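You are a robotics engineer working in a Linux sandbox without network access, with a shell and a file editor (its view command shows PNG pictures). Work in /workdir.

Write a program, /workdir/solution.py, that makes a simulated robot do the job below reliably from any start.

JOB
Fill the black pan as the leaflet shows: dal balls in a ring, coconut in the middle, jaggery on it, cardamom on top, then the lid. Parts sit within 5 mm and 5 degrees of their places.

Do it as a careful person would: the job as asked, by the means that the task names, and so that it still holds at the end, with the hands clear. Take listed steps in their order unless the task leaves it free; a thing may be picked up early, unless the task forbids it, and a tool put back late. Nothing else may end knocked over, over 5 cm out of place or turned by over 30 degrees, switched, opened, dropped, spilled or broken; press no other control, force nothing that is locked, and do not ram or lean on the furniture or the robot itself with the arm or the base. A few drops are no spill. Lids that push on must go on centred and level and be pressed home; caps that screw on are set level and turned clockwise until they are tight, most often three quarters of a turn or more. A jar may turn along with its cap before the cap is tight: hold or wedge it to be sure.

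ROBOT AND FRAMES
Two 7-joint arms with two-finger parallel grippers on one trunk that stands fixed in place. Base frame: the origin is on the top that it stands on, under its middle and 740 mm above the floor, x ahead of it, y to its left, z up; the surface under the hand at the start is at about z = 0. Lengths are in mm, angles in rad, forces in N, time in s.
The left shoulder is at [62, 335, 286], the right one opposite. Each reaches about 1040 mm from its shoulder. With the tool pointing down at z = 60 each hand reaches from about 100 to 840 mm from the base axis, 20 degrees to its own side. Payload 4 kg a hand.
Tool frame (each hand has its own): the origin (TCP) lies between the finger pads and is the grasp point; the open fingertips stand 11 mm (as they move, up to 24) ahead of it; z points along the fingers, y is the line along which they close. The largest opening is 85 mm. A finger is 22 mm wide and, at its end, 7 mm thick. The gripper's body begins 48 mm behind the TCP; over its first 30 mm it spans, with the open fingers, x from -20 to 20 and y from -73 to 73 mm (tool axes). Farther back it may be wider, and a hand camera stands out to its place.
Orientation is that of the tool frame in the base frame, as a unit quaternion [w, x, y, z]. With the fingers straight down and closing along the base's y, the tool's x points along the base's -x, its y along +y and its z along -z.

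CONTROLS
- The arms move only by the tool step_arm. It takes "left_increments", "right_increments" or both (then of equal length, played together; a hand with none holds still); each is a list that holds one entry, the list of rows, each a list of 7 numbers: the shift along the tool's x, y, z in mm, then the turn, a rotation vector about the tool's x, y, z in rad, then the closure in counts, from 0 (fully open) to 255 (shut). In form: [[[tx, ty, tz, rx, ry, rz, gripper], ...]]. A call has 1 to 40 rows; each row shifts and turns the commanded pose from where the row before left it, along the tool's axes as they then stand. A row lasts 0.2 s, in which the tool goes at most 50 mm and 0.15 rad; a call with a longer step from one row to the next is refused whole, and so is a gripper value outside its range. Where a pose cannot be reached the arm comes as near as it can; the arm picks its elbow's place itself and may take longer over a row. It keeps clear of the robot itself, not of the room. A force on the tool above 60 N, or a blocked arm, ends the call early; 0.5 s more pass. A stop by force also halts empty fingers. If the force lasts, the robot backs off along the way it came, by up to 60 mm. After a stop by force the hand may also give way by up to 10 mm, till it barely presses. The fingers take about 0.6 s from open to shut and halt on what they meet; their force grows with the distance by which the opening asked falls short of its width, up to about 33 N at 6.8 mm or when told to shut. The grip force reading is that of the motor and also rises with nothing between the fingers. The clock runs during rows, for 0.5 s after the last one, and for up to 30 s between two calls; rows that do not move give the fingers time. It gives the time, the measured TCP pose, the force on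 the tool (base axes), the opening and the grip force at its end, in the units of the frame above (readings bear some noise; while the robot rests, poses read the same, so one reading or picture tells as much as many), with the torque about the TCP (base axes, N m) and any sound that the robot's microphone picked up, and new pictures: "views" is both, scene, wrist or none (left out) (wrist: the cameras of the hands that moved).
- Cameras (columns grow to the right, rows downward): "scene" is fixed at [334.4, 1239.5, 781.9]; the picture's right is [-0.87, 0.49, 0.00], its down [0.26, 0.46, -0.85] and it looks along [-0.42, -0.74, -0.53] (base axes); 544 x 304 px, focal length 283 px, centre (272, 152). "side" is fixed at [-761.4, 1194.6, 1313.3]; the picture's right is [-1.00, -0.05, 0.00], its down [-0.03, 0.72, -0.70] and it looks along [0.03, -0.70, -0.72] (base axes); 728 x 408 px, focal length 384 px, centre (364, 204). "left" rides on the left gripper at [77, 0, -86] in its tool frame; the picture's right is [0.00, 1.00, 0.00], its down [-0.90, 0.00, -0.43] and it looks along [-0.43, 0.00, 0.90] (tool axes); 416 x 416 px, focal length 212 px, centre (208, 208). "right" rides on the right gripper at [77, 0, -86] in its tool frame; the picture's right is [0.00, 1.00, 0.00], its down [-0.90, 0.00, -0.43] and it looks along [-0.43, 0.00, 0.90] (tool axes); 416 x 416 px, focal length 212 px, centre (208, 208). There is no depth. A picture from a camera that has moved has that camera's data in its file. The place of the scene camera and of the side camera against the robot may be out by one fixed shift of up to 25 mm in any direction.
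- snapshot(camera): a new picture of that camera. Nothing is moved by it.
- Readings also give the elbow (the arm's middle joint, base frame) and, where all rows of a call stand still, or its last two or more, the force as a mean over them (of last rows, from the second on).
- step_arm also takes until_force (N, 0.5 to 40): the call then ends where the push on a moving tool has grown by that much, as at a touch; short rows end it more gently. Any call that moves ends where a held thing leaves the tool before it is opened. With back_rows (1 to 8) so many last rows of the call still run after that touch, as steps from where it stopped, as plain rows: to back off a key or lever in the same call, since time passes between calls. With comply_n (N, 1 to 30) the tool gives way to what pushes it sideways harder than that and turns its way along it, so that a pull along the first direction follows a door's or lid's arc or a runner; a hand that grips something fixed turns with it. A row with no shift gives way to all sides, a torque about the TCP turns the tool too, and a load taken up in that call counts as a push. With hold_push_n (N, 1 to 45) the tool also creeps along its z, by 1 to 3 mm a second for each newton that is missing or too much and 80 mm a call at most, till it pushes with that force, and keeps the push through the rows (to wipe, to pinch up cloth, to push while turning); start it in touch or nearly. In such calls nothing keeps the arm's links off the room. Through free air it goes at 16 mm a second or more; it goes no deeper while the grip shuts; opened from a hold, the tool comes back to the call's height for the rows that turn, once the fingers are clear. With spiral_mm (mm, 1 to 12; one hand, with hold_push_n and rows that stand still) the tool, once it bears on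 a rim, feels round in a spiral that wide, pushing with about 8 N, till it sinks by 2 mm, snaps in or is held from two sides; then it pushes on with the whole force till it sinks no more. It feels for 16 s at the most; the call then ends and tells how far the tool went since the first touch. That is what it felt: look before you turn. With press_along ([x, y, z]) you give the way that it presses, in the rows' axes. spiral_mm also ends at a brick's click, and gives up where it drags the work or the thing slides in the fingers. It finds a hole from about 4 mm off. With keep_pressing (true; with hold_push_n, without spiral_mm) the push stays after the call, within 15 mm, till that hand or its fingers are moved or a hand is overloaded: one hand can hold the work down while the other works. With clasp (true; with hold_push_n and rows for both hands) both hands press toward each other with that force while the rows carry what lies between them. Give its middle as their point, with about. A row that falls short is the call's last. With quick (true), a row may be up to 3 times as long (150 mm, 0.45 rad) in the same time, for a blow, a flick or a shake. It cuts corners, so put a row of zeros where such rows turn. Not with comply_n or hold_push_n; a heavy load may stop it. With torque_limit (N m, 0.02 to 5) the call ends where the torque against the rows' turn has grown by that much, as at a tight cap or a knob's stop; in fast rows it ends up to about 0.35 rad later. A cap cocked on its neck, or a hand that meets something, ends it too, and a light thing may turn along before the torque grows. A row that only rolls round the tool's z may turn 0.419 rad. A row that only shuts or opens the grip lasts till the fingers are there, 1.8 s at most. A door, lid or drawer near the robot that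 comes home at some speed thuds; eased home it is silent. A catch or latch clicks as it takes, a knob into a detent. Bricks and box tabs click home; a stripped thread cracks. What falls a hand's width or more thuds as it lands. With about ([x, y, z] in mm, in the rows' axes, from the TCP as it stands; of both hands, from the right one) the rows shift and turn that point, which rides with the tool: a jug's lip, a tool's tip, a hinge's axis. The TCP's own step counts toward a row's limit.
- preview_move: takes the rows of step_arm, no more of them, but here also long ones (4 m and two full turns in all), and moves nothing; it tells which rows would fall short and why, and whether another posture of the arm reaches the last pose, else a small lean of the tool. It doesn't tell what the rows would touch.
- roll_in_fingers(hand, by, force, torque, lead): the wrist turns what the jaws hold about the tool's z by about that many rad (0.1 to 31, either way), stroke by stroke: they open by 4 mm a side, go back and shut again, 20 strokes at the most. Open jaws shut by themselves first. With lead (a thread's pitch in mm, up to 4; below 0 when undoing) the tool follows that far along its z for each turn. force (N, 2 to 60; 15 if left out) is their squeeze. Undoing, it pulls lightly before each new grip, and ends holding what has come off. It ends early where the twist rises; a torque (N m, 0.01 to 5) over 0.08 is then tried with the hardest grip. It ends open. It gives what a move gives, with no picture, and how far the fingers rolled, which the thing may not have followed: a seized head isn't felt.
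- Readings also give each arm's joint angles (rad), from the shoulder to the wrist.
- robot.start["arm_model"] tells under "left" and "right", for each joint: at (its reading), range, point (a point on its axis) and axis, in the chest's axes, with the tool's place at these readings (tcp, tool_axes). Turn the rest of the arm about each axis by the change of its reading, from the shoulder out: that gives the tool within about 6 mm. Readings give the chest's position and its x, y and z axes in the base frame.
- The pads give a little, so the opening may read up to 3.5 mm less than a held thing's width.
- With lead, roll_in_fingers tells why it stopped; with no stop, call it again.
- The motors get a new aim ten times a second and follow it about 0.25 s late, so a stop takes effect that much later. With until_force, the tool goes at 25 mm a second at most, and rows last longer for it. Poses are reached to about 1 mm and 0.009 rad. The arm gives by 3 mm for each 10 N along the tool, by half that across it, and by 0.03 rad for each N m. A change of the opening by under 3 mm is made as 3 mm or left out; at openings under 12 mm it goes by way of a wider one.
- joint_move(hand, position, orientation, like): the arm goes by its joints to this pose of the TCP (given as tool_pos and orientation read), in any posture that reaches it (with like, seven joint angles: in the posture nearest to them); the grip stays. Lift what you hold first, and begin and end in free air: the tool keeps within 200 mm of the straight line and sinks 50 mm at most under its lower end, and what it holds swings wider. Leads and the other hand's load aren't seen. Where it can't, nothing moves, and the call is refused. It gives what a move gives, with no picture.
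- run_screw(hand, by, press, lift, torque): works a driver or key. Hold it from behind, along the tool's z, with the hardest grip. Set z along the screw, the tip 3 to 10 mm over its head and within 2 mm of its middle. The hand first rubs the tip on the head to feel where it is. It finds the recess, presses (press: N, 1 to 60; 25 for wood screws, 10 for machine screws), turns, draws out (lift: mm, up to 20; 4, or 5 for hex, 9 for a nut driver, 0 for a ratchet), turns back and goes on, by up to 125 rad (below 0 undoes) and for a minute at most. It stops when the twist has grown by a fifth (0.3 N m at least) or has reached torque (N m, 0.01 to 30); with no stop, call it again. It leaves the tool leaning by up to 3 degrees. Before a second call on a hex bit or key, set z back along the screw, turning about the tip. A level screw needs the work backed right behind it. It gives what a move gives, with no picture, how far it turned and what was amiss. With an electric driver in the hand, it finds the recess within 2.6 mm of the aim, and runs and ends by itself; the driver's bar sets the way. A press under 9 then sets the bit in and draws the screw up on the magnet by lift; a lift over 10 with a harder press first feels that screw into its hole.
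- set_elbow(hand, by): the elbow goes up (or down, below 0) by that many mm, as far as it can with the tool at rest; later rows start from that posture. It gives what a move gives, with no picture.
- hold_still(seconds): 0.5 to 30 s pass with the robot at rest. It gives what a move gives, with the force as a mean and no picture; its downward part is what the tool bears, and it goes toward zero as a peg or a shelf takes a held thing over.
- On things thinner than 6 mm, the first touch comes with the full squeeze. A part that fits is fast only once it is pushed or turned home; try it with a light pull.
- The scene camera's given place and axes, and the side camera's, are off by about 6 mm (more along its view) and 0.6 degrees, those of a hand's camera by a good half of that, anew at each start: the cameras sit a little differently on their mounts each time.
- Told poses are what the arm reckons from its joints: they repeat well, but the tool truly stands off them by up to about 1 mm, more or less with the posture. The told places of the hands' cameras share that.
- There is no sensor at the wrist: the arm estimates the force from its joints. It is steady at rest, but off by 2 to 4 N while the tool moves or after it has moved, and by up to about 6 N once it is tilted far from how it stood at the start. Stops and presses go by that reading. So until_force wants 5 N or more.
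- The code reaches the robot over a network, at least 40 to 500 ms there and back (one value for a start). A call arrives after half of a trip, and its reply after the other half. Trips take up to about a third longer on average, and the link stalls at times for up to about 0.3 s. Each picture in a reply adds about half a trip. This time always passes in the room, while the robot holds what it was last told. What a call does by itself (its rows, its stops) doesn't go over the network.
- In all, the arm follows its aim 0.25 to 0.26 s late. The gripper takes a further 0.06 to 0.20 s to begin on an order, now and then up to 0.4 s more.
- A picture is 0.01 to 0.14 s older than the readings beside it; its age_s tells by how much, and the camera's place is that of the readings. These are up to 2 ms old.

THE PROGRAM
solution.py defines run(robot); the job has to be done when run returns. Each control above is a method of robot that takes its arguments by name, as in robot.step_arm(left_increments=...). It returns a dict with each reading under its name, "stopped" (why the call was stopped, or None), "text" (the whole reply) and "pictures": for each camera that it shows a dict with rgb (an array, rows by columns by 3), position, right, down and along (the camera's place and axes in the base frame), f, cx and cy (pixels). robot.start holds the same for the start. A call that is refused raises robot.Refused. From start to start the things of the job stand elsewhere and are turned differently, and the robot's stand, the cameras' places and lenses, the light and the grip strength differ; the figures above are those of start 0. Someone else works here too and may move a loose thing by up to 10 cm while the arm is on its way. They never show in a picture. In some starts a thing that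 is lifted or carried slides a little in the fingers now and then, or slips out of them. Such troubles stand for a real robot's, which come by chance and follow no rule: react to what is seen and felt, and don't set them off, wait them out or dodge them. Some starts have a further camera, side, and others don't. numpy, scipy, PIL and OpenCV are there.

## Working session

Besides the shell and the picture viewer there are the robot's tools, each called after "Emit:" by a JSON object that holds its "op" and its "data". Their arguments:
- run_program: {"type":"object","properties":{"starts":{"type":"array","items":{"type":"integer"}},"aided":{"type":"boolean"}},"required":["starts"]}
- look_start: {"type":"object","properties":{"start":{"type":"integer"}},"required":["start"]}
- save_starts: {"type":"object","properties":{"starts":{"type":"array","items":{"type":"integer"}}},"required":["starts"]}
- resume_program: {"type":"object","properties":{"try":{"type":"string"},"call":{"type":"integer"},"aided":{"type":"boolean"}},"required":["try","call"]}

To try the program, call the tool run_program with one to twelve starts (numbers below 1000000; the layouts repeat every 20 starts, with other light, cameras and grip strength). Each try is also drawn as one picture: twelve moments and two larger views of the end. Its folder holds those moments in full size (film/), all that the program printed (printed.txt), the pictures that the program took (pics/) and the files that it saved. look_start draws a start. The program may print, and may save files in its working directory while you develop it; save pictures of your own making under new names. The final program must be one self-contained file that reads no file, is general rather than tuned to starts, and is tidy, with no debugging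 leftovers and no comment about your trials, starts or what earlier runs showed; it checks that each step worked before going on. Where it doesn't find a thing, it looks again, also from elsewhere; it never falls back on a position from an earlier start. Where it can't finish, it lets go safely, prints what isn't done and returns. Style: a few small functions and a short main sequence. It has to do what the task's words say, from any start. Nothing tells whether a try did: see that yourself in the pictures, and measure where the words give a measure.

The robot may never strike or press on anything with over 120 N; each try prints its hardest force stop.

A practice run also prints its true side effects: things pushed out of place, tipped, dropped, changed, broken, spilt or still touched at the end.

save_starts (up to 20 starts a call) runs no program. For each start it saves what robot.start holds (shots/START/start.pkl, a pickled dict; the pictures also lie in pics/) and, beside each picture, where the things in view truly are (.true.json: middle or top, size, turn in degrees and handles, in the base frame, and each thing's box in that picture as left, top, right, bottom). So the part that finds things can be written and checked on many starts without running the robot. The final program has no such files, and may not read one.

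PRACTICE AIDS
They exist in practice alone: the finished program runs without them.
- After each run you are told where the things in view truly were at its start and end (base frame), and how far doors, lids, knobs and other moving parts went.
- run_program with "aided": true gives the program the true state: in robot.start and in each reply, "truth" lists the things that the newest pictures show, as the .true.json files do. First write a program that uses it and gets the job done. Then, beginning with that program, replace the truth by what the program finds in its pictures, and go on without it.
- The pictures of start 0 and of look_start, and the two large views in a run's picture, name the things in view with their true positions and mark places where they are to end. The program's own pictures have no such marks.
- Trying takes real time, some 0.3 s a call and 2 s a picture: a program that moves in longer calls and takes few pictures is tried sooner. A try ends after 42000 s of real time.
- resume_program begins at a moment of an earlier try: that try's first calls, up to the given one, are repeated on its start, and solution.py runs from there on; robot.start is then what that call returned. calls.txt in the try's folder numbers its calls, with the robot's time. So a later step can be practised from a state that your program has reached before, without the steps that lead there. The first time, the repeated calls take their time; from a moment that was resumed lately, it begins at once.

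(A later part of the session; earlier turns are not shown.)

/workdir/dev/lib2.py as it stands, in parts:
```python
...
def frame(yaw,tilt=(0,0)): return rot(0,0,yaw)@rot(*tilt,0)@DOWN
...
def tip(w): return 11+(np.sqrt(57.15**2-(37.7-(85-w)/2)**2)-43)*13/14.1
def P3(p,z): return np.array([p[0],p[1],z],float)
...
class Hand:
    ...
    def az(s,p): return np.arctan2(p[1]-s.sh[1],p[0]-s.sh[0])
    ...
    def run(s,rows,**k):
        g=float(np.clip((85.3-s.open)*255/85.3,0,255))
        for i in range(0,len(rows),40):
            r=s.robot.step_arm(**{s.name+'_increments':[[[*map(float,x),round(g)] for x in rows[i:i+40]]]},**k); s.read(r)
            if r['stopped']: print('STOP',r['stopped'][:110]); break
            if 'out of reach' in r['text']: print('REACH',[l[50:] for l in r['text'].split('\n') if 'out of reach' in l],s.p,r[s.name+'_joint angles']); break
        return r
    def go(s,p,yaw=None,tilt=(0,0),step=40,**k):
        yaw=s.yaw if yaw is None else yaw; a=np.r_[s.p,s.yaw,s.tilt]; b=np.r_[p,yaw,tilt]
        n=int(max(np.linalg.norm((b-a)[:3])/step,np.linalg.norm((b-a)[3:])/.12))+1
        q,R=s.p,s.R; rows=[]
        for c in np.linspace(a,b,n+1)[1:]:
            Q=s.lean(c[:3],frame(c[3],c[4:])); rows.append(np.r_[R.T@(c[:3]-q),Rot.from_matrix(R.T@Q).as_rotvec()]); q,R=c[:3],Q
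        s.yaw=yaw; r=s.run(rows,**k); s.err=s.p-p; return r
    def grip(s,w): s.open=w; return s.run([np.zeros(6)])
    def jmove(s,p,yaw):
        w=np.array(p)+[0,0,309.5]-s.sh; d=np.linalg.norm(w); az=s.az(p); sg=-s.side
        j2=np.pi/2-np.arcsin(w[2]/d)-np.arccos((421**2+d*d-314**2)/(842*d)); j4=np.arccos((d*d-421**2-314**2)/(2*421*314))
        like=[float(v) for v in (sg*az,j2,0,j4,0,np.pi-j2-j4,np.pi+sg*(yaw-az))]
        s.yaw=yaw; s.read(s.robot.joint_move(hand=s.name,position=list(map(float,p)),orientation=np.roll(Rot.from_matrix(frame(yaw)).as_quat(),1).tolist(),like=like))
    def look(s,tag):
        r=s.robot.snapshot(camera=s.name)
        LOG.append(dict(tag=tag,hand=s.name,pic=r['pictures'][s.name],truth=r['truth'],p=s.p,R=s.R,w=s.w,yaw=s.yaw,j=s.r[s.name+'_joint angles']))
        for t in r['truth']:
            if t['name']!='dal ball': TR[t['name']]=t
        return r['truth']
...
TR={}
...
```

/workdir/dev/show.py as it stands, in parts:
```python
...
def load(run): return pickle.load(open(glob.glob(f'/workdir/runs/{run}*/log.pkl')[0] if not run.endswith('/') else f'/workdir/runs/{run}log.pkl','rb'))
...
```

Emit:
{"op": "run_program", "data": {"starts": [18,27], "aided": true}}

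```text
start 18: the program ran to its end; ended at 661 s after 508 calls; force stops 0; side effects: none; picture: runs/018_start18/film.png
truly, at the start (base frame, mm): black puran pan middle [409.0, 74.0, 25.0], turned -90.0 degrees; dal ball middle [283.0, -160.0, 21.0], turned 90.0 degrees; dal ball middle [283.0, -235.0, 21.0], turned 140.0 degrees; dal ball middle [358.0, -160.0, 21.0], turned -170.0 degrees; dal ball middle [358.0, -235.0, 21.0], turned -120.0 degrees; dal ball middle [433.0, -160.0, 21.0], turned -70.0 degrees; dal ball middle [433.0, -235.0, 21.0], turned -20.0 degrees; coconut cake middle [423.0, -335.0, 14.0], turned 90.0 degrees; jaggery block middle [336.0, -312.0, 15.0], turned 90.0 degrees; large cardamom middle [414.0, -397.0, 9.0], turned 164.0 degrees; glass lid middle [366.0, 330.0, 34.0], turned -90.0 degrees; ingredient tray middle [358.0, -260.0, 9.0], turned -90.0 degrees; puran leaflet middle [648.0, -92.0, 133.0], turned -90.0 degrees; orange t-shirt middle [378.0, -568.0, 36.0], its own corners (two of the hem, then the upper outer ends) [[373.0, -489.0, 5.0], [381.0, -561.0, 5.0], [279.0, -617.0, 5.0], [454.0, -513.0, 5.0]], the middle of its top edge [355.0, -652.0, 9.0], 21% lying open; washing basket middle [368.0, -565.0, 40.0], turned -180.0 degrees
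truly, at the end (base frame, mm): black puran pan middle [409.0, 74.0, 25.0], turned -90.0 degrees; dal ball middle [283.0, -160.0, 21.0], turned 90.0 degrees; dal ball middle [283.0, -235.0, 21.0], turned 140.0 degrees; dal ball middle [358.0, -160.0, 21.0], turned -170.0 degrees; dal ball middle [358.0, -235.0, 21.0], turned -120.0 degrees; dal ball middle [433.0, -160.0, 21.0], turned -70.0 degrees; dal ball middle [433.0, -235.0, 21.0], turned -20.0 degrees; coconut cake middle [424.0, -335.0, 14.0], turned 92.0 degrees; jaggery block middle [336.0, -312.0, 15.0], turned 90.0 degrees; large cardamom middle [414.0, -397.0, 10.0], turned 164.0 degrees; glass lid middle [366.0, 330.0, 34.0], turned -90.0 degrees; ingredient tray middle [358.0, -260.0, 9.0], turned -90.0 degrees; orange t-shirt middle [378.0, -568.0, 36.0], its own corners (two of the hem, then the upper outer ends) [[373.0, -489.0, 5.0], [381.0, -561.0, 5.0], [279.0, -617.0, 5.0], [454.0, -513.0, 5.0]], the middle of its top edge [355.0, -652.0, 9.0], 21% lying open; washing basket middle [368.0, -565.0, 40.0], turned -180.0 degrees; puran leaflet middle [648.0, -92.0, 133.0], turned -90.0 degrees; red napkin middle [393.0, 579.0, 15.0], its own corners [[360.0, 550.0, 1.0], [303.0, 609.0, 7.0], [362.0, 640.0, 3.0], [485.0, 483.0, 1.0]], 33% lying open

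start 27: the program ran to its end; ended at 473 s after 442 calls; force stops 0; side effects: puran coconut broken; picture: runs/018_start27/film.png
truly, at the start (base frame, mm): black puran pan middle [403.0, 100.0, 25.0], turned -89.0 degrees; dal ball middle [283.0, -160.0, 21.0], turned 90.0 degrees; dal ball middle [283.0, -235.0, 21.0], turned 140.0 degrees; dal ball middle [358.0, -160.0, 21.0], turned -170.0 degrees; dal ball middle [358.0, -235.0, 21.0], turned -120.0 degrees; dal ball middle [433.0, -160.0, 21.0], turned -70.0 degrees; dal ball middle [433.0, -235.0, 21.0], turned -20.0 degrees; coconut cake middle [423.0, -335.0, 14.0], turned 90.0 degrees; jaggery block middle [336.0, -312.0, 15.0], turned 90.0 degrees; large cardamom middle [304.0, -389.0, 8.0], turned 127.0 degrees; glass lid middle [354.0, 355.0, 34.0], turned -89.0 degrees; puran leaflet middle [645.0, -61.0, 133.0], turned -89.0 degrees; ingredient tray middle [358.0, -260.0, 9.0], turned -90.0 degrees; orange t-shirt middle [377.0, -568.0, 36.0], its own corners (two of the hem, then the upper outer ends) [[373.0, -489.0, 5.0], [381.0, -561.0, 5.0], [279.0, -617.0, 5.0], [454.0, -513.0, 5.0]], the middle of its top edge [355.0, -652.0, 9.0], 21% lying open; washing basket middle [368.0, -565.0, 40.0], turned 180.0 degrees
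truly, at the end (base frame, mm): black puran pan middle [403.0, 100.0, 25.0], turned -89.0 degrees; dal ball middle [283.0, -160.0, 21.0], turned 90.0 degrees; dal ball middle [283.0, -235.0, 21.0], turned 140.0 degrees; dal ball middle [358.0, -160.0, 21.0], turned -170.0 degrees; dal ball middle [358.0, -235.0, 21.0], turned -120.0 degrees; dal ball middle [433.0, -160.0, 21.0], turned -70.0 degrees; dal ball middle [433.0, -235.0, 21.0], turned -20.0 degrees; coconut cake middle [423.0, -332.0, 14.0], turned 90.0 degrees; jaggery block middle [336.0, -312.0, 15.0], turned 90.0 degrees; large cardamom middle [304.0, -389.0, 8.0], turned 127.0 degrees; glass lid middle [354.0, 355.0, 34.0], turned -89.0 degrees; ingredient tray middle [358.0, -260.0, 9.0], turned -90.0 degrees; orange t-shirt middle [377.0, -568.0, 36.0], its own corners (two of the hem, then the upper outer ends) [[373.0, -489.0, 5.0], [381.0, -561.0, 5.0], [279.0, -617.0, 5.0], [454.0, -513.0, 5.0]], the middle of its top edge [355.0, -652.0, 9.0], 21% lying open; washing basket middle [368.0, -565.0, 40.0], turned 180.0 degrees; puran leaflet middle [645.0, -61.0, 133.0], turned -89.0 degrees; red napkin middle [393.0, 579.0, 15.0], its own corners [[360.0, 549.0, 1.0], [303.0, 609.0, 7.0], [362.0, 640.0, 3.0], [485.0, 483.0, 1.0]], 33% lying open
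```

```bash
cd /workdir; python3 - <<'E'
import pickle,glob,numpy as np
for f in sorted(glob.glob('runs/018_*/out.pkl')):
  O=pickle.load(open(f,'rb')); print(f)
  for zt in (5.5,8,13):
    for wg in (50,48.5,47,45):
      o=[x[2] for x in O if x[0]==zt and x[1]==wg]
      bad=[x for x in o if len(x)>2]
      print(zt,wg,len(bad),'/',len(o),np.median([x[-1][:2] for x in o],0),' | '.join(' '.join(f"{w}/{g}{'!' if s else ''}" for w,g,s in x) for x in bad[:2]))
E
```

```text
runs/018_start18/out.pkl
5.5 50 1 / 8 [49.9   0.85] 50.3/0.0! 50.7/1.2 50.7/1.1 50.7/1.5 50.7/0.9
5.5 48.5 1 / 8 [48.8  1.3] 49.1/2.3! 48.8/1.0 48.8/0.9 48.8/0.9 48.8/1.4
5.5 47 3 / 8 [47.   2.3] 48.4/1.3! 48.0/1.6 48.0/1.2 48.0/1.0 48.0/2.0 | 48.0/2.1! 47.6/1.4 47.6/1.3 47.6/1.5 47.6/0.9
5.5 45 2 / 8 [44.85  3.5 ] 48.0/1.8! 48.8/9.5! 45.2/5.2! 47.2/4.9! 45.2/2.7 | 46.8/6.9! 47.2/5.8! 46.0/2.8 46.0/2.4 46.0/2.4
8 50 0 / 8 [49.9   0.55] 
8 48.5 7 / 8 [48.95  0.9 ] 49.5/1.4! 49.5/1.0 49.5/1.8 49.5/1.3 49.5/1.7 | 45.6/18.3 49.1/0.0! 49.5/0.6 49.5/1.7 49.5/1.4
8 47 5 / 8 [47.6  1.2] 48.4/2.1! 50.7/7.5! 48.0/5.7! 47.2/2.9 47.2/3.3 | 48.4/3.3! 48.4/1.6! 48.0/2.4 48.0/1.6 48.0/1.1
8 45 5 / 8 [45.4   3.15] 43.7/21.5 46.4/8.6! 47.6/6.5! 48.0/1.6! 48.0/7.2! | 48.0/0.9! 47.6/8.0! 47.6/7.5! 46.0/2.4 46.0/2.5
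13 50 0 / 8 [49.9  0.1] 
13 48.5 2 / 8 [48.8  0.7] 48.8/0.6! 48.4/0.8 48.4/1.2 48.4/0.7 48.4/1.0 | 48.8/0.9! 48.8/1.0 48.8/1.1 48.8/0.7 48.8/0.1
13 47 3 / 8 [46.8   1.45] 45.6/21.4 48.0/1.6! 48.0/1.7 48.0/1.5 48.0/1.5 | 46.4/18.4 49.1/0.1! 46.8/2.0 46.8/1.1 46.8/1.5
13 45 6 / 8 [45.6   2.55] 42.1/17.1 40.6/14.1 46.4/2.6! 45.2/2.9 45.2/2.9 | 43.3/20.9 45.2/3.3 45.2/3.1 45.2/3.0 45.2/2.9
runs/018_start27/out.pkl
5.5 50 1 / 8 [49.8  1. ] 50.8/0.5! 50.4/1.4 50.4/0.7 50.4/0.3 50.4/1.1
5.5 48.5 5 / 8 [48.55  1.45] 45.5/25.8 49.2/0.5! 48.8/0.8 48.8/0.1 48.8/0.6 | 49.2/0.7! 48.8/0.8 48.8/0.8 48.8/1.6 48.8/1.6
5.5 47 0 / 8 [47.15  2.1 ] 
5.5 45 3 / 8 [45.2   3.55] 44.9/14.1 47.1/9.4! 45.5/3.2 45.5/2.6 45.5/3.1 | 54.7/1.9 46.5/2.5! 46.5/6.1! 46.0/3.0 46.0/2.8
8 50 0 / 8 [49.9   0.85] 
8 48.5 1 / 8 [48.8  0.9] 49.9/0.1! 42.1/13.6 49.7/0.3 49.7/0.5 49.7/1.0
8 47 2 / 8 [47.1   1.65] 48.1/2.0! 48.1/1.6 48.1/1.9 48.1/1.7 48.1/1.6 | 47.6/1.0! 47.1/1.2 47.1/1.1 47.1/1.2 47.1/0.9
8 45 0 / 8 [45.75  2.85] 
13 50 0 / 8 [49.7  0. ] 
13 48.5 0 / 8 [48.8  0.8] 
13 47 1 / 8 [46.9  1.4] 48.3/1.6! 48.1/1.5 48.1/0.7 48.1/1.4 48.1/1.6
13 45 0 / 8 [45.5  2.6] 
```

```bash
cd /workdir; cat dev/lib2.py > solution.py; cat >> solution.py <<'E'
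def run(robot):
    L,A=Hand(robot,'left'),Hand(robot,'right')
    for H in (L,A): H.go(P3(H.p,340),0)
    L.go([430,450,340],0)
    A.go([450,-260,340],0); A.jmove([450,-260,340],rad(-30))
    A.go([430,-240,280],rad(-15)); T=A.look('survey'); t=TR['coconut cake']
    c=t['centre']; w=52; out=[]; rng=np.random.default_rng()
    A.open=w+16; A.go(P3(c,80),A.az(c)-rad(25)); A.look('h'); c=TR['coconut cake']['centre']
    def g(w):
        r=A.grip(w); return (A.w,A.gf,bool(r['stopped']))
    A.go(P3(c,10+tip(w)),step=5,until_force=7)
    for i in range(84):
        yaw=A.az(c)-rad(25+(i*7)%40); A.open=w+12; cond=i%7
        wg=49.3 if cond==4 else 47.5; tl=(0,.2) if cond==3 else (.12,0) if cond==6 else (0,0)
        if i%7==0: A.look('h'); c=TR['coconut cake']['centre']
        R=frame(yaw,tl); p=P3(c,7 if cond not in(3,6) else 9.5)-R[:,2]*tip(wg)+R[:,0]*(6 if cond==2 else 0)
        A.go(p,yaw,tl)
        if cond in(1,5):
            A.open=wg; r=A.run([np.zeros(6),[0,0,-4,0,0,0]] if cond==1 else [[0,0,-1,0,0,0]]*4); o=[(A.w,A.gf,bool(r['stopped']))]
        else: o=[g(wg)]
        o+=[g(wg)]
        if any(s for _,_,s in o) or abs(o[0][1]-o[1][1])>2.5: o+=[g(wg) for _ in range(2)]
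        out.append((cond,o))
        if cond in(1,5): A.go(p)
        g(w+12)
    A.go(P3(c,100)); pickle.dump(out,open('out.pkl','wb'))
E
sed -i "s/if r\['stopped'\]: print('STOP',r\['stopped'\]\[:110\]); break/if r['stopped']: break/" solution.py
```

```text
(no output)
```

Emit:
{"op": "run_program", "data": {"starts": [18,38], "aided": true}}

```text
start 18: the program ran to its end; ended at 667 s after 507 calls; force stops 0; side effects: none; picture: runs/019_start18/film.png
truly, at the start (base frame, mm): black puran pan middle [409.0, 74.0, 25.0], turned -90.0 degrees; dal ball middle [283.0, -160.0, 21.0], turned 90.0 degrees; dal ball middle [283.0, -235.0, 21.0], turned 140.0 degrees; dal ball middle [358.0, -160.0, 21.0], turned -170.0 degrees; dal ball middle [358.0, -235.0, 21.0], turned -120.0 degrees; dal ball middle [433.0, -160.0, 21.0], turned -70.0 degrees; dal ball middle [433.0, -235.0, 21.0], turned -20.0 degrees; coconut cake middle [423.0, -335.0, 14.0], turned 90.0 degrees; jaggery block middle [336.0, -312.0, 15.0], turned 90.0 degrees; large cardamom middle [414.0, -397.0, 9.0], turned 164.0 degrees; glass lid middle [366.0, 330.0, 34.0], turned -90.0 degrees; ingredient tray middle [358.0, -260.0, 9.0], turned -90.0 degrees; puran leaflet middle [648.0, -92.0, 133.0], turned -90.0 degrees; orange t-shirt middle [378.0, -568.0, 36.0], its own corners (two of the hem, then the upper outer ends) [[373.0, -489.0, 5.0], [381.0, -561.0, 5.0], [279.0, -617.0, 5.0], [454.0, -513.0, 5.0]], the middle of its top edge [355.0, -652.0, 9.0], 21% lying open; washing basket middle [368.0, -565.0, 40.0], turned -180.0 degrees
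truly, at the end (base frame, mm): black puran pan middle [409.0, 74.0, 25.0], turned -90.0 degrees; dal ball middle [283.0, -160.0, 21.0], turned 90.0 degrees; dal ball middle [283.0, -235.0, 21.0], turned 140.0 degrees; dal ball middle [358.0, -160.0, 21.0], turned -170.0 degrees; dal ball middle [358.0, -235.0, 21.0], turned -120.0 degrees; dal ball middle [433.0, -160.0, 21.0], turned -70.0 degrees; dal ball middle [433.0, -235.0, 21.0], turned -20.0 degrees; coconut cake middle [422.0, -339.0, 14.0], turned 88.0 degrees; jaggery block middle [336.0, -312.0, 15.0], turned 90.0 degrees; large cardamom middle [414.0, -397.0, 10.0], turned 164.0 degrees; glass lid middle [366.0, 330.0, 34.0], turned -90.0 degrees; ingredient tray middle [358.0, -260.0, 9.0], turned -90.0 degrees; orange t-shirt middle [378.0, -568.0, 36.0], its own corners (two of the hem, then the upper outer ends) [[373.0, -489.0, 5.0], [381.0, -561.0, 5.0], [279.0, -617.0, 5.0], [454.0, -513.0, 5.0]], the middle of its top edge [355.0, -652.0, 9.0], 21% lying open; washing basket middle [368.0, -565.0, 40.0], turned -180.0 degrees; puran leaflet middle [648.0, -92.0, 133.0], turned -90.0 degrees; red napkin middle [393.0, 579.0, 15.0], its own corners [[360.0, 550.0, 1.0], [303.0, 609.0, 7.0], [362.0, 640.0, 3.0], [485.0, 483.0, 1.0]], 33% lying open

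start 38: the program ran to its end; ended at 525 s after 425 calls; force stops 0; side effects: none; picture: runs/019_start38/film.png
truly, at the start (base frame, mm): black puran pan middle [409.0, 74.0, 25.0], turned -90.0 degrees; dal ball middle [283.0, -160.0, 21.0], turned 90.0 degrees; dal ball middle [283.0, -235.0, 21.0], turned 140.0 degrees; dal ball middle [358.0, -160.0, 21.0], turned -170.0 degrees; dal ball middle [358.0, -235.0, 21.0], turned -120.0 degrees; dal ball middle [433.0, -160.0, 21.0], turned -70.0 degrees; dal ball middle [433.0, -235.0, 21.0], turned -20.0 degrees; coconut cake middle [423.0, -335.0, 14.0], turned 90.0 degrees; jaggery block middle [336.0, -312.0, 15.0], turned 90.0 degrees; large cardamom middle [414.0, -397.0, 9.0], turned 164.0 degrees; glass lid middle [366.0, 330.0, 34.0], turned -90.0 degrees; puran leaflet middle [648.0, -92.0, 133.0], turned -90.0 degrees; orange t-shirt middle [378.0, -568.0, 36.0], its own corners (two of the hem, then the upper outer ends) [[373.0, -489.0, 5.0], [381.0, -561.0, 5.0], [279.0, -617.0, 5.0], [454.0, -513.0, 5.0]], the middle of its top edge [355.0, -652.0, 9.0], 21% lying open; ingredient tray middle [358.0, -260.0, 9.0], turned -90.0 degrees; washing basket middle [368.0, -565.0, 40.0], turned -180.0 degrees
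truly, at the end (base frame, mm): black puran pan middle [409.0, 74.0, 25.0], turned -90.0 degrees; dal ball middle [283.0, -160.0, 21.0], turned 90.0 degrees; dal ball middle [283.0, -235.0, 21.0], turned 140.0 degrees; dal ball middle [358.0, -160.0, 21.0], turned -170.0 degrees; dal ball middle [358.0, -235.0, 21.0], turned -120.0 degrees; dal ball middle [433.0, -160.0, 21.0], turned -70.0 degrees; dal ball middle [433.0, -235.0, 21.0], turned -20.0 degrees; coconut cake middle [422.0, -342.0, 14.0], turned 88.0 degrees; jaggery block middle [336.0, -312.0, 15.0], turned 90.0 degrees; large cardamom middle [414.0, -397.0, 10.0], turned 164.0 degrees; glass lid middle [366.0, 330.0, 34.0], turned -90.0 degrees; ingredient tray middle [358.0, -260.0, 9.0], turned -90.0 degrees; orange t-shirt middle [378.0, -568.0, 36.0], its own corners (two of the hem, then the upper outer ends) [[373.0, -489.0, 5.0], [381.0, -561.0, 5.0], [279.0, -617.0, 5.0], [454.0, -513.0, 5.0]], the middle of its top edge [355.0, -652.0, 9.0], 21% lying open; washing basket middle [368.0, -565.0, 40.0], turned -180.0 degrees; puran leaflet middle [648.0, -92.0, 133.0], turned -90.0 degrees; red napkin middle [393.0, 579.0, 15.0], its own corners [[360.0, 550.0, 1.0], [303.0, 609.0, 7.0], [362.0, 640.0, 3.0], [485.0, 483.0, 1.0]], 33% lying open
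```

```bash
cd /workdir; python3 - <<'E'
import pickle,glob,numpy as np
for f in sorted(glob.glob('runs/019_*/out.pkl')):
  O=pickle.load(open(f,'rb')); print(f)
  for c in range(7):
      o=[x[1] for x in O if x[0]==c]
      bad=[x for x in o if len(x)>2]
      print(c,len(bad),'/',len(o),' '.join(f"{x[-1][0]}/{x[-1][1]}{'*' if len(x)>2 else ''}" for x in o))
E
```

```text
runs/019_start18/out.pkl
0 10 / 12 48.4/1.7* 48.4/1.8* 48.0/2.2 48.8/1.8* 48.4/1.2* 46.4/3.2 49.9/5.7* 48.4/2.0* 48.4/1.3* 48.4/2.4* 48.4/1.4* 48.0/1.6*
1 11 / 12 48.4/1.8* 48.0/1.4* 48.0/1.5* 48.4/1.4* 48.0/1.5* 47.2/2.6 48.0/1.3* 48.4/1.2* 48.0/1.9* 48.0/1.5* 48.4/1.4* 48.0/1.7*
2 6 / 12 48.0/2.0* 46.4/3.9 46.0/3.5 46.4/3.4 48.4/2.0* 46.0/2.7 48.4/1.4* 48.0/2.1 48.0/1.8 48.0/1.7* 48.4/1.4* 48.4/1.7*
3 11 / 12 48.4/2.0* 48.4/1.9* 46.4/3.7 48.4/1.6* 48.4/1.4* 48.4/1.3* 48.8/4.7* 48.0/1.8* 48.0/1.9* 48.4/1.4* 48.4/1.1* 48.4/1.0*
4 5 / 12 49.5/1.4* 48.0/2.4 49.9/1.3* 49.1/1.0* 49.9/0.9* 48.0/1.9 49.1/0.7 49.5/1.6* 49.1/1.3 48.8/1.4 48.0/2.0 48.8/1.1
5 9 / 12 48.0/1.8* 48.4/1.8* 47.2/2.4* 46.4/3.8 48.0/1.6* 48.0/1.7 48.4/1.1* 46.4/3.0 48.4/1.4* 48.4/1.7* 48.0/1.2* 48.0/1.7*
6 10 / 12 48.0/1.9 47.6/3.1* 47.6/3.0* 48.0/0.0* 48.4/1.9* 48.4/2.2* 48.4/1.9* 48.8/2.1* 48.8/2.3* 48.0/1.8* 48.8/1.4* 47.6/2.3
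runs/019_start38/out.pkl
0 3 / 12 48.1/2.3 48.1/1.7* 48.1/1.6 48.1/1.6* 47.7/1.6 48.1/2.2 47.7/1.4 48.1/1.4 48.1/1.7* 46.6/0.1 47.7/1.3 48.1/1.0
1 4 / 12 48.5/2.1* 48.1/1.2* 48.5/1.2 48.1/0.8 48.1/1.1 48.1/1.2 48.1/1.1 48.1/1.3 47.7/1.6* 48.1/1.4 48.1/0.9 47.7/1.2*
2 5 / 12 48.1/2.6 48.1/1.9 47.7/1.6 48.1/1.0* 47.7/1.8 47.7/2.5 47.7/2.3 47.7/1.7 48.1/1.4* 47.7/1.2* 48.1/1.5* 47.7/1.4*
3 4 / 12 47.7/1.0* 48.1/1.3 48.1/1.7 48.1/1.2* 48.1/1.3 48.1/2.3 48.1/1.5 48.1/1.4 47.7/1.1 48.1/0.9* 47.7/1.1* 48.1/1.6
4 1 / 12 49.2/1.0 49.2/0.7 49.6/0.6 49.2/1.1 49.2/1.3 49.2/0.6 49.2/1.5 49.6/1.0 47.7/1.4 49.2/1.0 49.6/1.1* 49.2/1.4
5 1 / 12 48.1/1.4* 48.1/1.3 48.1/1.4 47.7/1.1 47.7/1.7 47.7/1.9 48.1/1.0 48.1/1.4 48.1/1.2 47.7/1.2 48.1/1.1 47.7/1.7
6 3 / 12 48.1/2.2 48.5/1.8 48.1/1.7* 48.5/1.6 48.5/1.9 48.5/1.5 48.5/1.5 48.1/2.2* 48.1/2.0* 48.5/1.2 48.1/1.8 48.5/1.0
```

```bash
cd /workdir; cat dev/lib2.py > solution.py; cat >> solution.py <<'E'
def run(robot):
    L,A=Hand(robot,'left'),Hand(robot,'right')
    for H in (L,A): H.go(P3(H.p,340),0)
    L.go([430,450,340],0)
    A.go([450,-260,340],0); A.jmove([450,-260,340],rad(-30))
    A.go([430,-240,280],rad(-15)); T=A.look('survey'); out=[]
    def g(w):
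        r=A.grip(w); return (A.w,A.gf,bool(r['stopped']))
    for name,w,conds,n in (('coconut cake',52,[(7,50.5),(7,49.6),(18,49.6),(18,47.5),(20.5,48.5)],10),('jaggery block',40,[(7,36.8),(12,36.3)],12),('dal ball',44,[(8,40.4),(14,40.4)],12)):
      c=[t['centre'] for t in T if t['name']==name][-1]
      def upd(): return min([u['centre'] for u in A.look('h') if u['name']==name] or [c],key=lambda q:np.hypot(q[0]-c[0],q[1]-c[1]))
      A.open=w+16; A.go(P3(c,80),A.az(c)-rad(25)); c=upd(); A.go(P3(c,65)); c=upd()
      A.go(P3(c,10+tip(w)),step=5,until_force=7)
      for i in range(n*len(conds)):
        yaw=A.az(c)-rad(25+(i*7)%40); A.open=w+14; zt,wg=conds[i%len(conds)]
        if i%8==0: c=upd()
        A.go(P3(c,zt+tip(wg)),yaw)
        o=[g(wg),g(wg)]
        if any(s for _,_,s in o) or abs(o[0][1]-o[1][1])>2.5: o+=[g(wg)]
        out.append((name,zt,wg,o)); g(w+14)
      A.go(P3(c,100))
    pickle.dump(out,open('out.pkl','wb'))
E
sed -i "s/if r\['stopped'\]: print('STOP',r\['stopped'\]\[:110\]); break/if r['stopped']: break/" solution.py
cat > dev/gr.py <<'E'
import pickle,glob,numpy as np,sys
for f in sorted(glob.glob(f'runs/{sys.argv[1]}_*/out.pkl')):
  O=pickle.load(open(f,'rb')); print(f)
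  for c in sorted({x[:3] for x in O}):
      o=[x[3] for x in O if x[:3]==c]
      bad=[x for x in o if len(x)>2]
      print(c,len(bad),'/',len(o),np.median([x[-1][:2] for x in o],0),' | '.join(' '.join(f"{w}/{g}{'!' if s else ''}" for w,g,s in x) for x in bad[:3]))
E
```

```text
(no output)
```

Emit:
{"op": "run_program", "data": {"starts": [18,1,27], "aided": true}}

```text
start 18: the program ran to its end; ended at 614 s after 460 calls; force stops 0; side effects: none; picture: runs/020_start18/film.png
truly, at the start (base frame, mm): black puran pan middle [409.0, 74.0, 25.0], turned -90.0 degrees; dal ball middle [283.0, -160.0, 21.0], turned 90.0 degrees; dal ball middle [283.0, -235.0, 21.0], turned 140.0 degrees; dal ball middle [358.0, -160.0, 21.0], turned -170.0 degrees; dal ball middle [358.0, -235.0, 21.0], turned -120.0 degrees; dal ball middle [433.0, -160.0, 21.0], turned -70.0 degrees; dal ball middle [433.0, -235.0, 21.0], turned -20.0 degrees; coconut cake middle [423.0, -335.0, 14.0], turned 90.0 degrees; jaggery block middle [336.0, -312.0, 15.0], turned 90.0 degrees; large cardamom middle [414.0, -397.0, 9.0], turned 164.0 degrees; glass lid middle [366.0, 330.0, 34.0], turned -90.0 degrees; ingredient tray middle [358.0, -260.0, 9.0], turned -90.0 degrees; puran leaflet middle [648.0, -92.0, 133.0], turned -90.0 degrees; orange t-shirt middle [378.0, -568.0, 36.0], its own corners (two of the hem, then the upper outer ends) [[373.0, -489.0, 5.0], [381.0, -561.0, 5.0], [279.0, -617.0, 5.0], [454.0, -513.0, 5.0]], the middle of its top edge [355.0, -652.0, 9.0], 21% lying open; washing basket middle [368.0, -565.0, 40.0], turned -180.0 degrees
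truly, at the end (base frame, mm): black puran pan middle [409.0, 74.0, 25.0], turned -90.0 degrees; dal ball middle [283.0, -160.0, 21.0], turned 90.0 degrees; dal ball middle [283.0, -235.0, 21.0], turned 140.0 degrees; dal ball middle [358.0, -160.0, 21.0], turned -170.0 degrees; dal ball middle [358.0, -235.0, 21.0], turned -120.0 degrees; dal ball middle [433.0, -160.0, 21.0], turned -70.0 degrees; dal ball middle [434.0, -235.0, 21.0], turned -21.0 degrees; coconut cake middle [425.0, -335.0, 14.0], turned 89.0 degrees; jaggery block middle [337.0, -312.0, 15.0], turned 89.0 degrees; large cardamom middle [414.0, -397.0, 10.0], turned 164.0 degrees; glass lid middle [366.0, 330.0, 34.0], turned -90.0 degrees; ingredient tray middle [358.0, -260.0, 9.0], turned -90.0 degrees; puran leaflet middle [648.0, -92.0, 133.0], turned -90.0 degrees; orange t-shirt middle [378.0, -568.0, 36.0], its own corners (two of the hem, then the upper outer ends) [[373.0, -489.0, 5.0], [381.0, -561.0, 5.0], [279.0, -617.0, 5.0], [454.0, -513.0, 5.0]], the middle of its top edge [355.0, -652.0, 9.0], 21% lying open; washing basket middle [368.0, -565.0, 40.0], turned -180.0 degrees; red napkin middle [393.0, 579.0, 15.0], its own corners [[360.0, 550.0, 1.0], [303.0, 609.0, 7.0], [362.0, 640.0, 3.0], [485.0, 483.0, 1.0]], 33% lying open

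start 1: the program ran to its end; ended at 584 s after 437 calls; force stops 0; side effects: puran dal5 broken; puran jaggery broken; picture: runs/020_start1/film.png
truly, at the start (base frame, mm): black puran pan middle [405.0, 175.0, 25.0], turned -90.0 degrees; dal ball middle [283.0, -60.0, 21.0], turned 90.0 degrees; dal ball middle [283.0, -135.0, 21.0], turned 140.0 degrees; dal ball middle [358.0, -60.0, 21.0], turned -170.0 degrees; dal ball middle [358.0, -135.0, 21.0], turned -120.0 degrees; dal ball middle [433.0, -60.0, 21.0], turned -70.0 degrees; dal ball middle [433.0, -135.0, 21.0], turned -20.0 degrees; coconut cake middle [423.0, -235.0, 14.0], turned 90.0 degrees; jaggery block middle [336.0, -212.0, 15.0], turned 90.0 degrees; large cardamom middle [475.0, -248.0, 16.0], turned 98.0 degrees; glass lid middle [359.0, 431.0, 34.0], turned -90.0 degrees; ingredient tray middle [358.0, -160.0, 9.0], turned -90.0 degrees; puran leaflet middle [645.0, 11.0, 133.0], turned -90.0 degrees; orange t-shirt middle [377.0, -468.0, 36.0], its own corners (two of the hem, then the upper outer ends) [[373.0, -389.0, 5.0], [381.0, -461.0, 5.0], [279.0, -517.0, 5.0], [454.0, -413.0, 5.0]], the middle of its top edge [355.0, -552.0, 9.0], 21% lying open; washing basket middle [368.0, -465.0, 40.0], turned -180.0 degrees
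truly, at the end (base frame, mm): black puran pan middle [405.0, 175.0, 25.0], turned -90.0 degrees; dal ball middle [283.0, -60.0, 21.0], turned 90.0 degrees; dal ball middle [283.0, -135.0, 21.0], turned 140.0 degrees; dal ball middle [358.0, -60.0, 21.0], turned -170.0 degrees; dal ball middle [358.0, -135.0, 21.0], turned -120.0 degrees; dal ball middle [433.0, -60.0, 21.0], turned -70.0 degrees; dal ball middle [432.0, -135.0, 21.0], turned -21.0 degrees; coconut cake middle [424.0, -234.0, 14.0], turned 88.0 degrees; jaggery block middle [336.0, -212.0, 15.0], turned 90.0 degrees; large cardamom middle [466.0, -249.0, 10.0], turned 90.0 degrees; glass lid middle [359.0, 431.0, 34.0], turned -90.0 degrees; ingredient tray middle [358.0, -160.0, 9.0], turned -90.0 degrees; puran leaflet middle [645.0, 11.0, 133.0], turned -90.0 degrees; orange t-shirt middle [377.0, -468.0, 36.0], its own corners (two of the hem, then the upper outer ends) [[373.0, -389.0, 5.0], [381.0, -461.0, 5.0], [279.0, -517.0, 5.0], [454.0, -413.0, 5.0]], the middle of its top edge [355.0, -552.0, 9.0], 21% lying open; washing basket middle [368.0, -465.0, 40.0], turned -180.0 degrees; red napkin middle [393.0, 679.0, 15.0], its own corners [[360.0, 650.0, 1.0], [303.0, 709.0, 7.0], [362.0, 740.0, 3.0], [485.0, 583.0, 1.0]], 33% lying open

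start 27: the program ran to its end; ended at 473 s after 445 calls; force stops 0; side effects: puran dal5 broken; puran jaggery broken; picture: runs/020_start27/film.png
truly, at the start (base frame, mm): black puran pan middle [403.0, 100.0, 25.0], turned -89.0 degrees; dal ball middle [283.0, -160.0, 21.0], turned 90.0 degrees; dal ball middle [283.0, -235.0, 21.0], turned 140.0 degrees; dal ball middle [358.0, -160.0, 21.0], turned -170.0 degrees; dal ball middle [358.0, -235.0, 21.0], turned -120.0 degrees; dal ball middle [433.0, -160.0, 21.0], turned -70.0 degrees; dal ball middle [433.0, -235.0, 21.0], turned -20.0 degrees; coconut cake middle [423.0, -335.0, 14.0], turned 90.0 degrees; jaggery block middle [336.0, -312.0, 15.0], turned 90.0 degrees; large cardamom middle [304.0, -389.0, 8.0], turned 127.0 degrees; glass lid middle [354.0, 355.0, 34.0], turned -89.0 degrees; puran leaflet middle [645.0, -61.0, 133.0], turned -89.0 degrees; ingredient tray middle [358.0, -260.0, 9.0], turned -90.0 degrees; orange t-shirt middle [377.0, -568.0, 36.0], its own corners (two of the hem, then the upper outer ends) [[373.0, -489.0, 5.0], [381.0, -561.0, 5.0], [279.0, -617.0, 5.0], [454.0, -513.0, 5.0]], the middle of its top edge [355.0, -652.0, 9.0], 21% lying open; washing basket middle [368.0, -565.0, 40.0], turned 180.0 degrees
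truly, at the end (base frame, mm): black puran pan middle [403.0, 100.0, 25.0], turned -89.0 degrees; dal ball middle [283.0, -160.0, 21.0], turned 90.0 degrees; dal ball middle [283.0, -235.0, 21.0], turned 140.0 degrees; dal ball middle [358.0, -160.0, 21.0], turned -170.0 degrees; dal ball middle [358.0, -235.0, 21.0], turned -120.0 degrees; dal ball middle [433.0, -160.0, 21.0], turned -70.0 degrees; dal ball middle [434.0, -234.0, 21.0], turned -22.0 degrees; coconut cake middle [425.0, -333.0, 14.0], turned 88.0 degrees; jaggery block middle [335.0, -310.0, 15.0], turned 92.0 degrees; glass lid middle [354.0, 355.0, 34.0], turned -89.0 degrees; ingredient tray middle [358.0, -260.0, 9.0], turned -90.0 degrees; puran leaflet middle [645.0, -61.0, 133.0], turned -89.0 degrees; orange t-shirt middle [377.0, -568.0, 36.0], its own corners (two of the hem, then the upper outer ends) [[373.0, -489.0, 5.0], [381.0, -561.0, 5.0], [279.0, -617.0, 5.0], [454.0, -513.0, 5.0]], the middle of its top edge [355.0, -652.0, 9.0], 21% lying open; washing basket middle [368.0, -565.0, 40.0], turned 180.0 degrees; red napkin middle [393.0, 579.0, 15.0], its own corners [[360.0, 549.0, 1.0], [303.0, 609.0, 7.0], [362.0, 640.0, 3.0], [485.0, 483.0, 1.0]], 33% lying open
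```

```bash
cd /workdir; python3 dev/gr.py 020
```

```text
runs/020_start1/out.pkl
('coconut cake', 7, 49.6) 1 / 10 [49.6  2. ] 45.2/23.4 50.0/1.3! 50.0/1.1
('coconut cake', 7, 50.5) 0 / 10 [49.8  2. ] 
('coconut cake', 18, 47.5) 0 / 10 [48.    2.45] 
('coconut cake', 18, 49.6) 1 / 10 [49.4  1.8] 49.6/0.5! 49.6/1.2 49.6/0.4
('coconut cake', 20.5, 48.5) 2 / 10 [48.   1.9] 48.8/0.8! 48.8/1.9 48.8/1.6 | 48.8/1.0! 48.8/0.6 48.8/1.0
('dal ball', 8, 40.4) 1 / 12 [41.2  1.3] 38.4/27.5 40.8/2.2! 40.8/2.4
('dal ball', 14, 40.4) 0 / 12 [41.2   1.45] 
('jaggery block', 7, 36.8) 2 / 12 [37.2   1.35] 38.0/15.8 38.0/6.3! 38.0/4.0 | 37.2/9.8 38.4/0.0! 36.4/1.9
('jaggery block', 12, 36.3) 0 / 12 [36.4  0.1] 
runs/020_start18/out.pkl
('coconut cake', 7, 49.6) 6 / 10 [49.7   1.65] 48.8/11.8 49.9/1.8! 49.9/1.6 | 51.1/4.5! 48.8/1.7 49.1/1.9 | 49.9/0.7! 50.3/1.5 50.3/1.2
('coconut cake', 7, 50.5) 3 / 10 [50.7  1.4] 51.5/0.8! 51.1/1.0 51.1/1.9 | 50.7/1.2! 50.7/0.8 50.7/1.0 | 50.7/1.1! 50.7/1.0 50.7/0.8
('coconut cake', 18, 47.5) 9 / 10 [48.4   1.45] 48.4/1.5! 48.0/0.8 48.4/1.0 | 47.2/4.8 48.8/2.6! 48.4/1.2 | 48.4/1.7! 48.4/1.6 48.4/1.9
('coconut cake', 18, 49.6) 1 / 10 [49.3   1.25] 49.9/0.9! 49.5/1.0 49.5/0.6
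('coconut cake', 20.5, 48.5) 2 / 10 [48.8  1.3] 48.4/0.5! 48.4/1.1 48.4/0.2 | 49.1/1.8! 48.8/1.7 48.8/0.9
('dal ball', 8, 40.4) 1 / 12 [42.9   6.75] 42.9/9.1 43.3/6.2 43.3/7.0
('dal ball', 14, 40.4) 1 / 12 [42.5   7.05] 42.5/9.3 42.9/6.0 42.5/6.4
('jaggery block', 7, 36.8) 5 / 12 [37.8  3.4] 37.4/1.8! 37.4/1.3 37.4/1.9 | 36.3/23.7 37.4/1.8! 37.4/2.0 | 37.1/14.1 37.8/2.3! 37.8/2.5
('jaggery block', 12, 36.3) 2 / 12 [37.1  1.2] 37.1/5.0 46.0/0.6 37.1/1.2! | 34.7/21.5 37.1/0.5! 37.1/1.1
runs/020_start27/out.pkl
('coconut cake', 7, 49.6) 2 / 10 [49.8  1.8] 49.7/0.5 49.9/1.3! 49.9/1.7 | 49.9/1.5 50.4/1.5! 49.9/1.3
('coconut cake', 7, 50.5) 1 / 10 [50.4   1.45] 52.0/0.0! 49.9/0.1 50.4/1.7
('coconut cake', 18, 47.5) 2 / 10 [48.1  2. ] 48.1/2.3! 48.1/2.3 48.1/1.7 | 46.7/9.5 48.3/2.5! 48.1/2.4
('coconut cake', 18, 49.6) 4 / 10 [49.45  1.35] 47.1/27.8 49.9/0.8! 49.9/1.1 | 45.3/21.6 49.7/0.8! 49.2/1.3 | 49.9/1.4! 49.7/1.0 49.7/1.3
('coconut cake', 20.5, 48.5) 0 / 10 [48.1   1.55] 
('dal ball', 8, 40.4) 2 / 12 [41.2   1.65] 42.3/15.2 42.3/6.0 42.3/5.8 | 41.6/13.7 40.7/1.0! 40.7/0.9
('dal ball', 14, 40.4) 1 / 12 [41.2   1.65] 42.1/5.3! 42.1/4.5 42.1/4.6
('jaggery block', 7, 36.8) 2 / 12 [36.8   0.45] 38.4/15.1 38.9/7.2 38.9/6.9 | 36.3/0.1! 36.8/0.3 36.8/0.0
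('jaggery block', 12, 36.3) 1 / 12 [36.8  0.1] 36.8/0.2! 37.3/0.8 36.8/0.9
```

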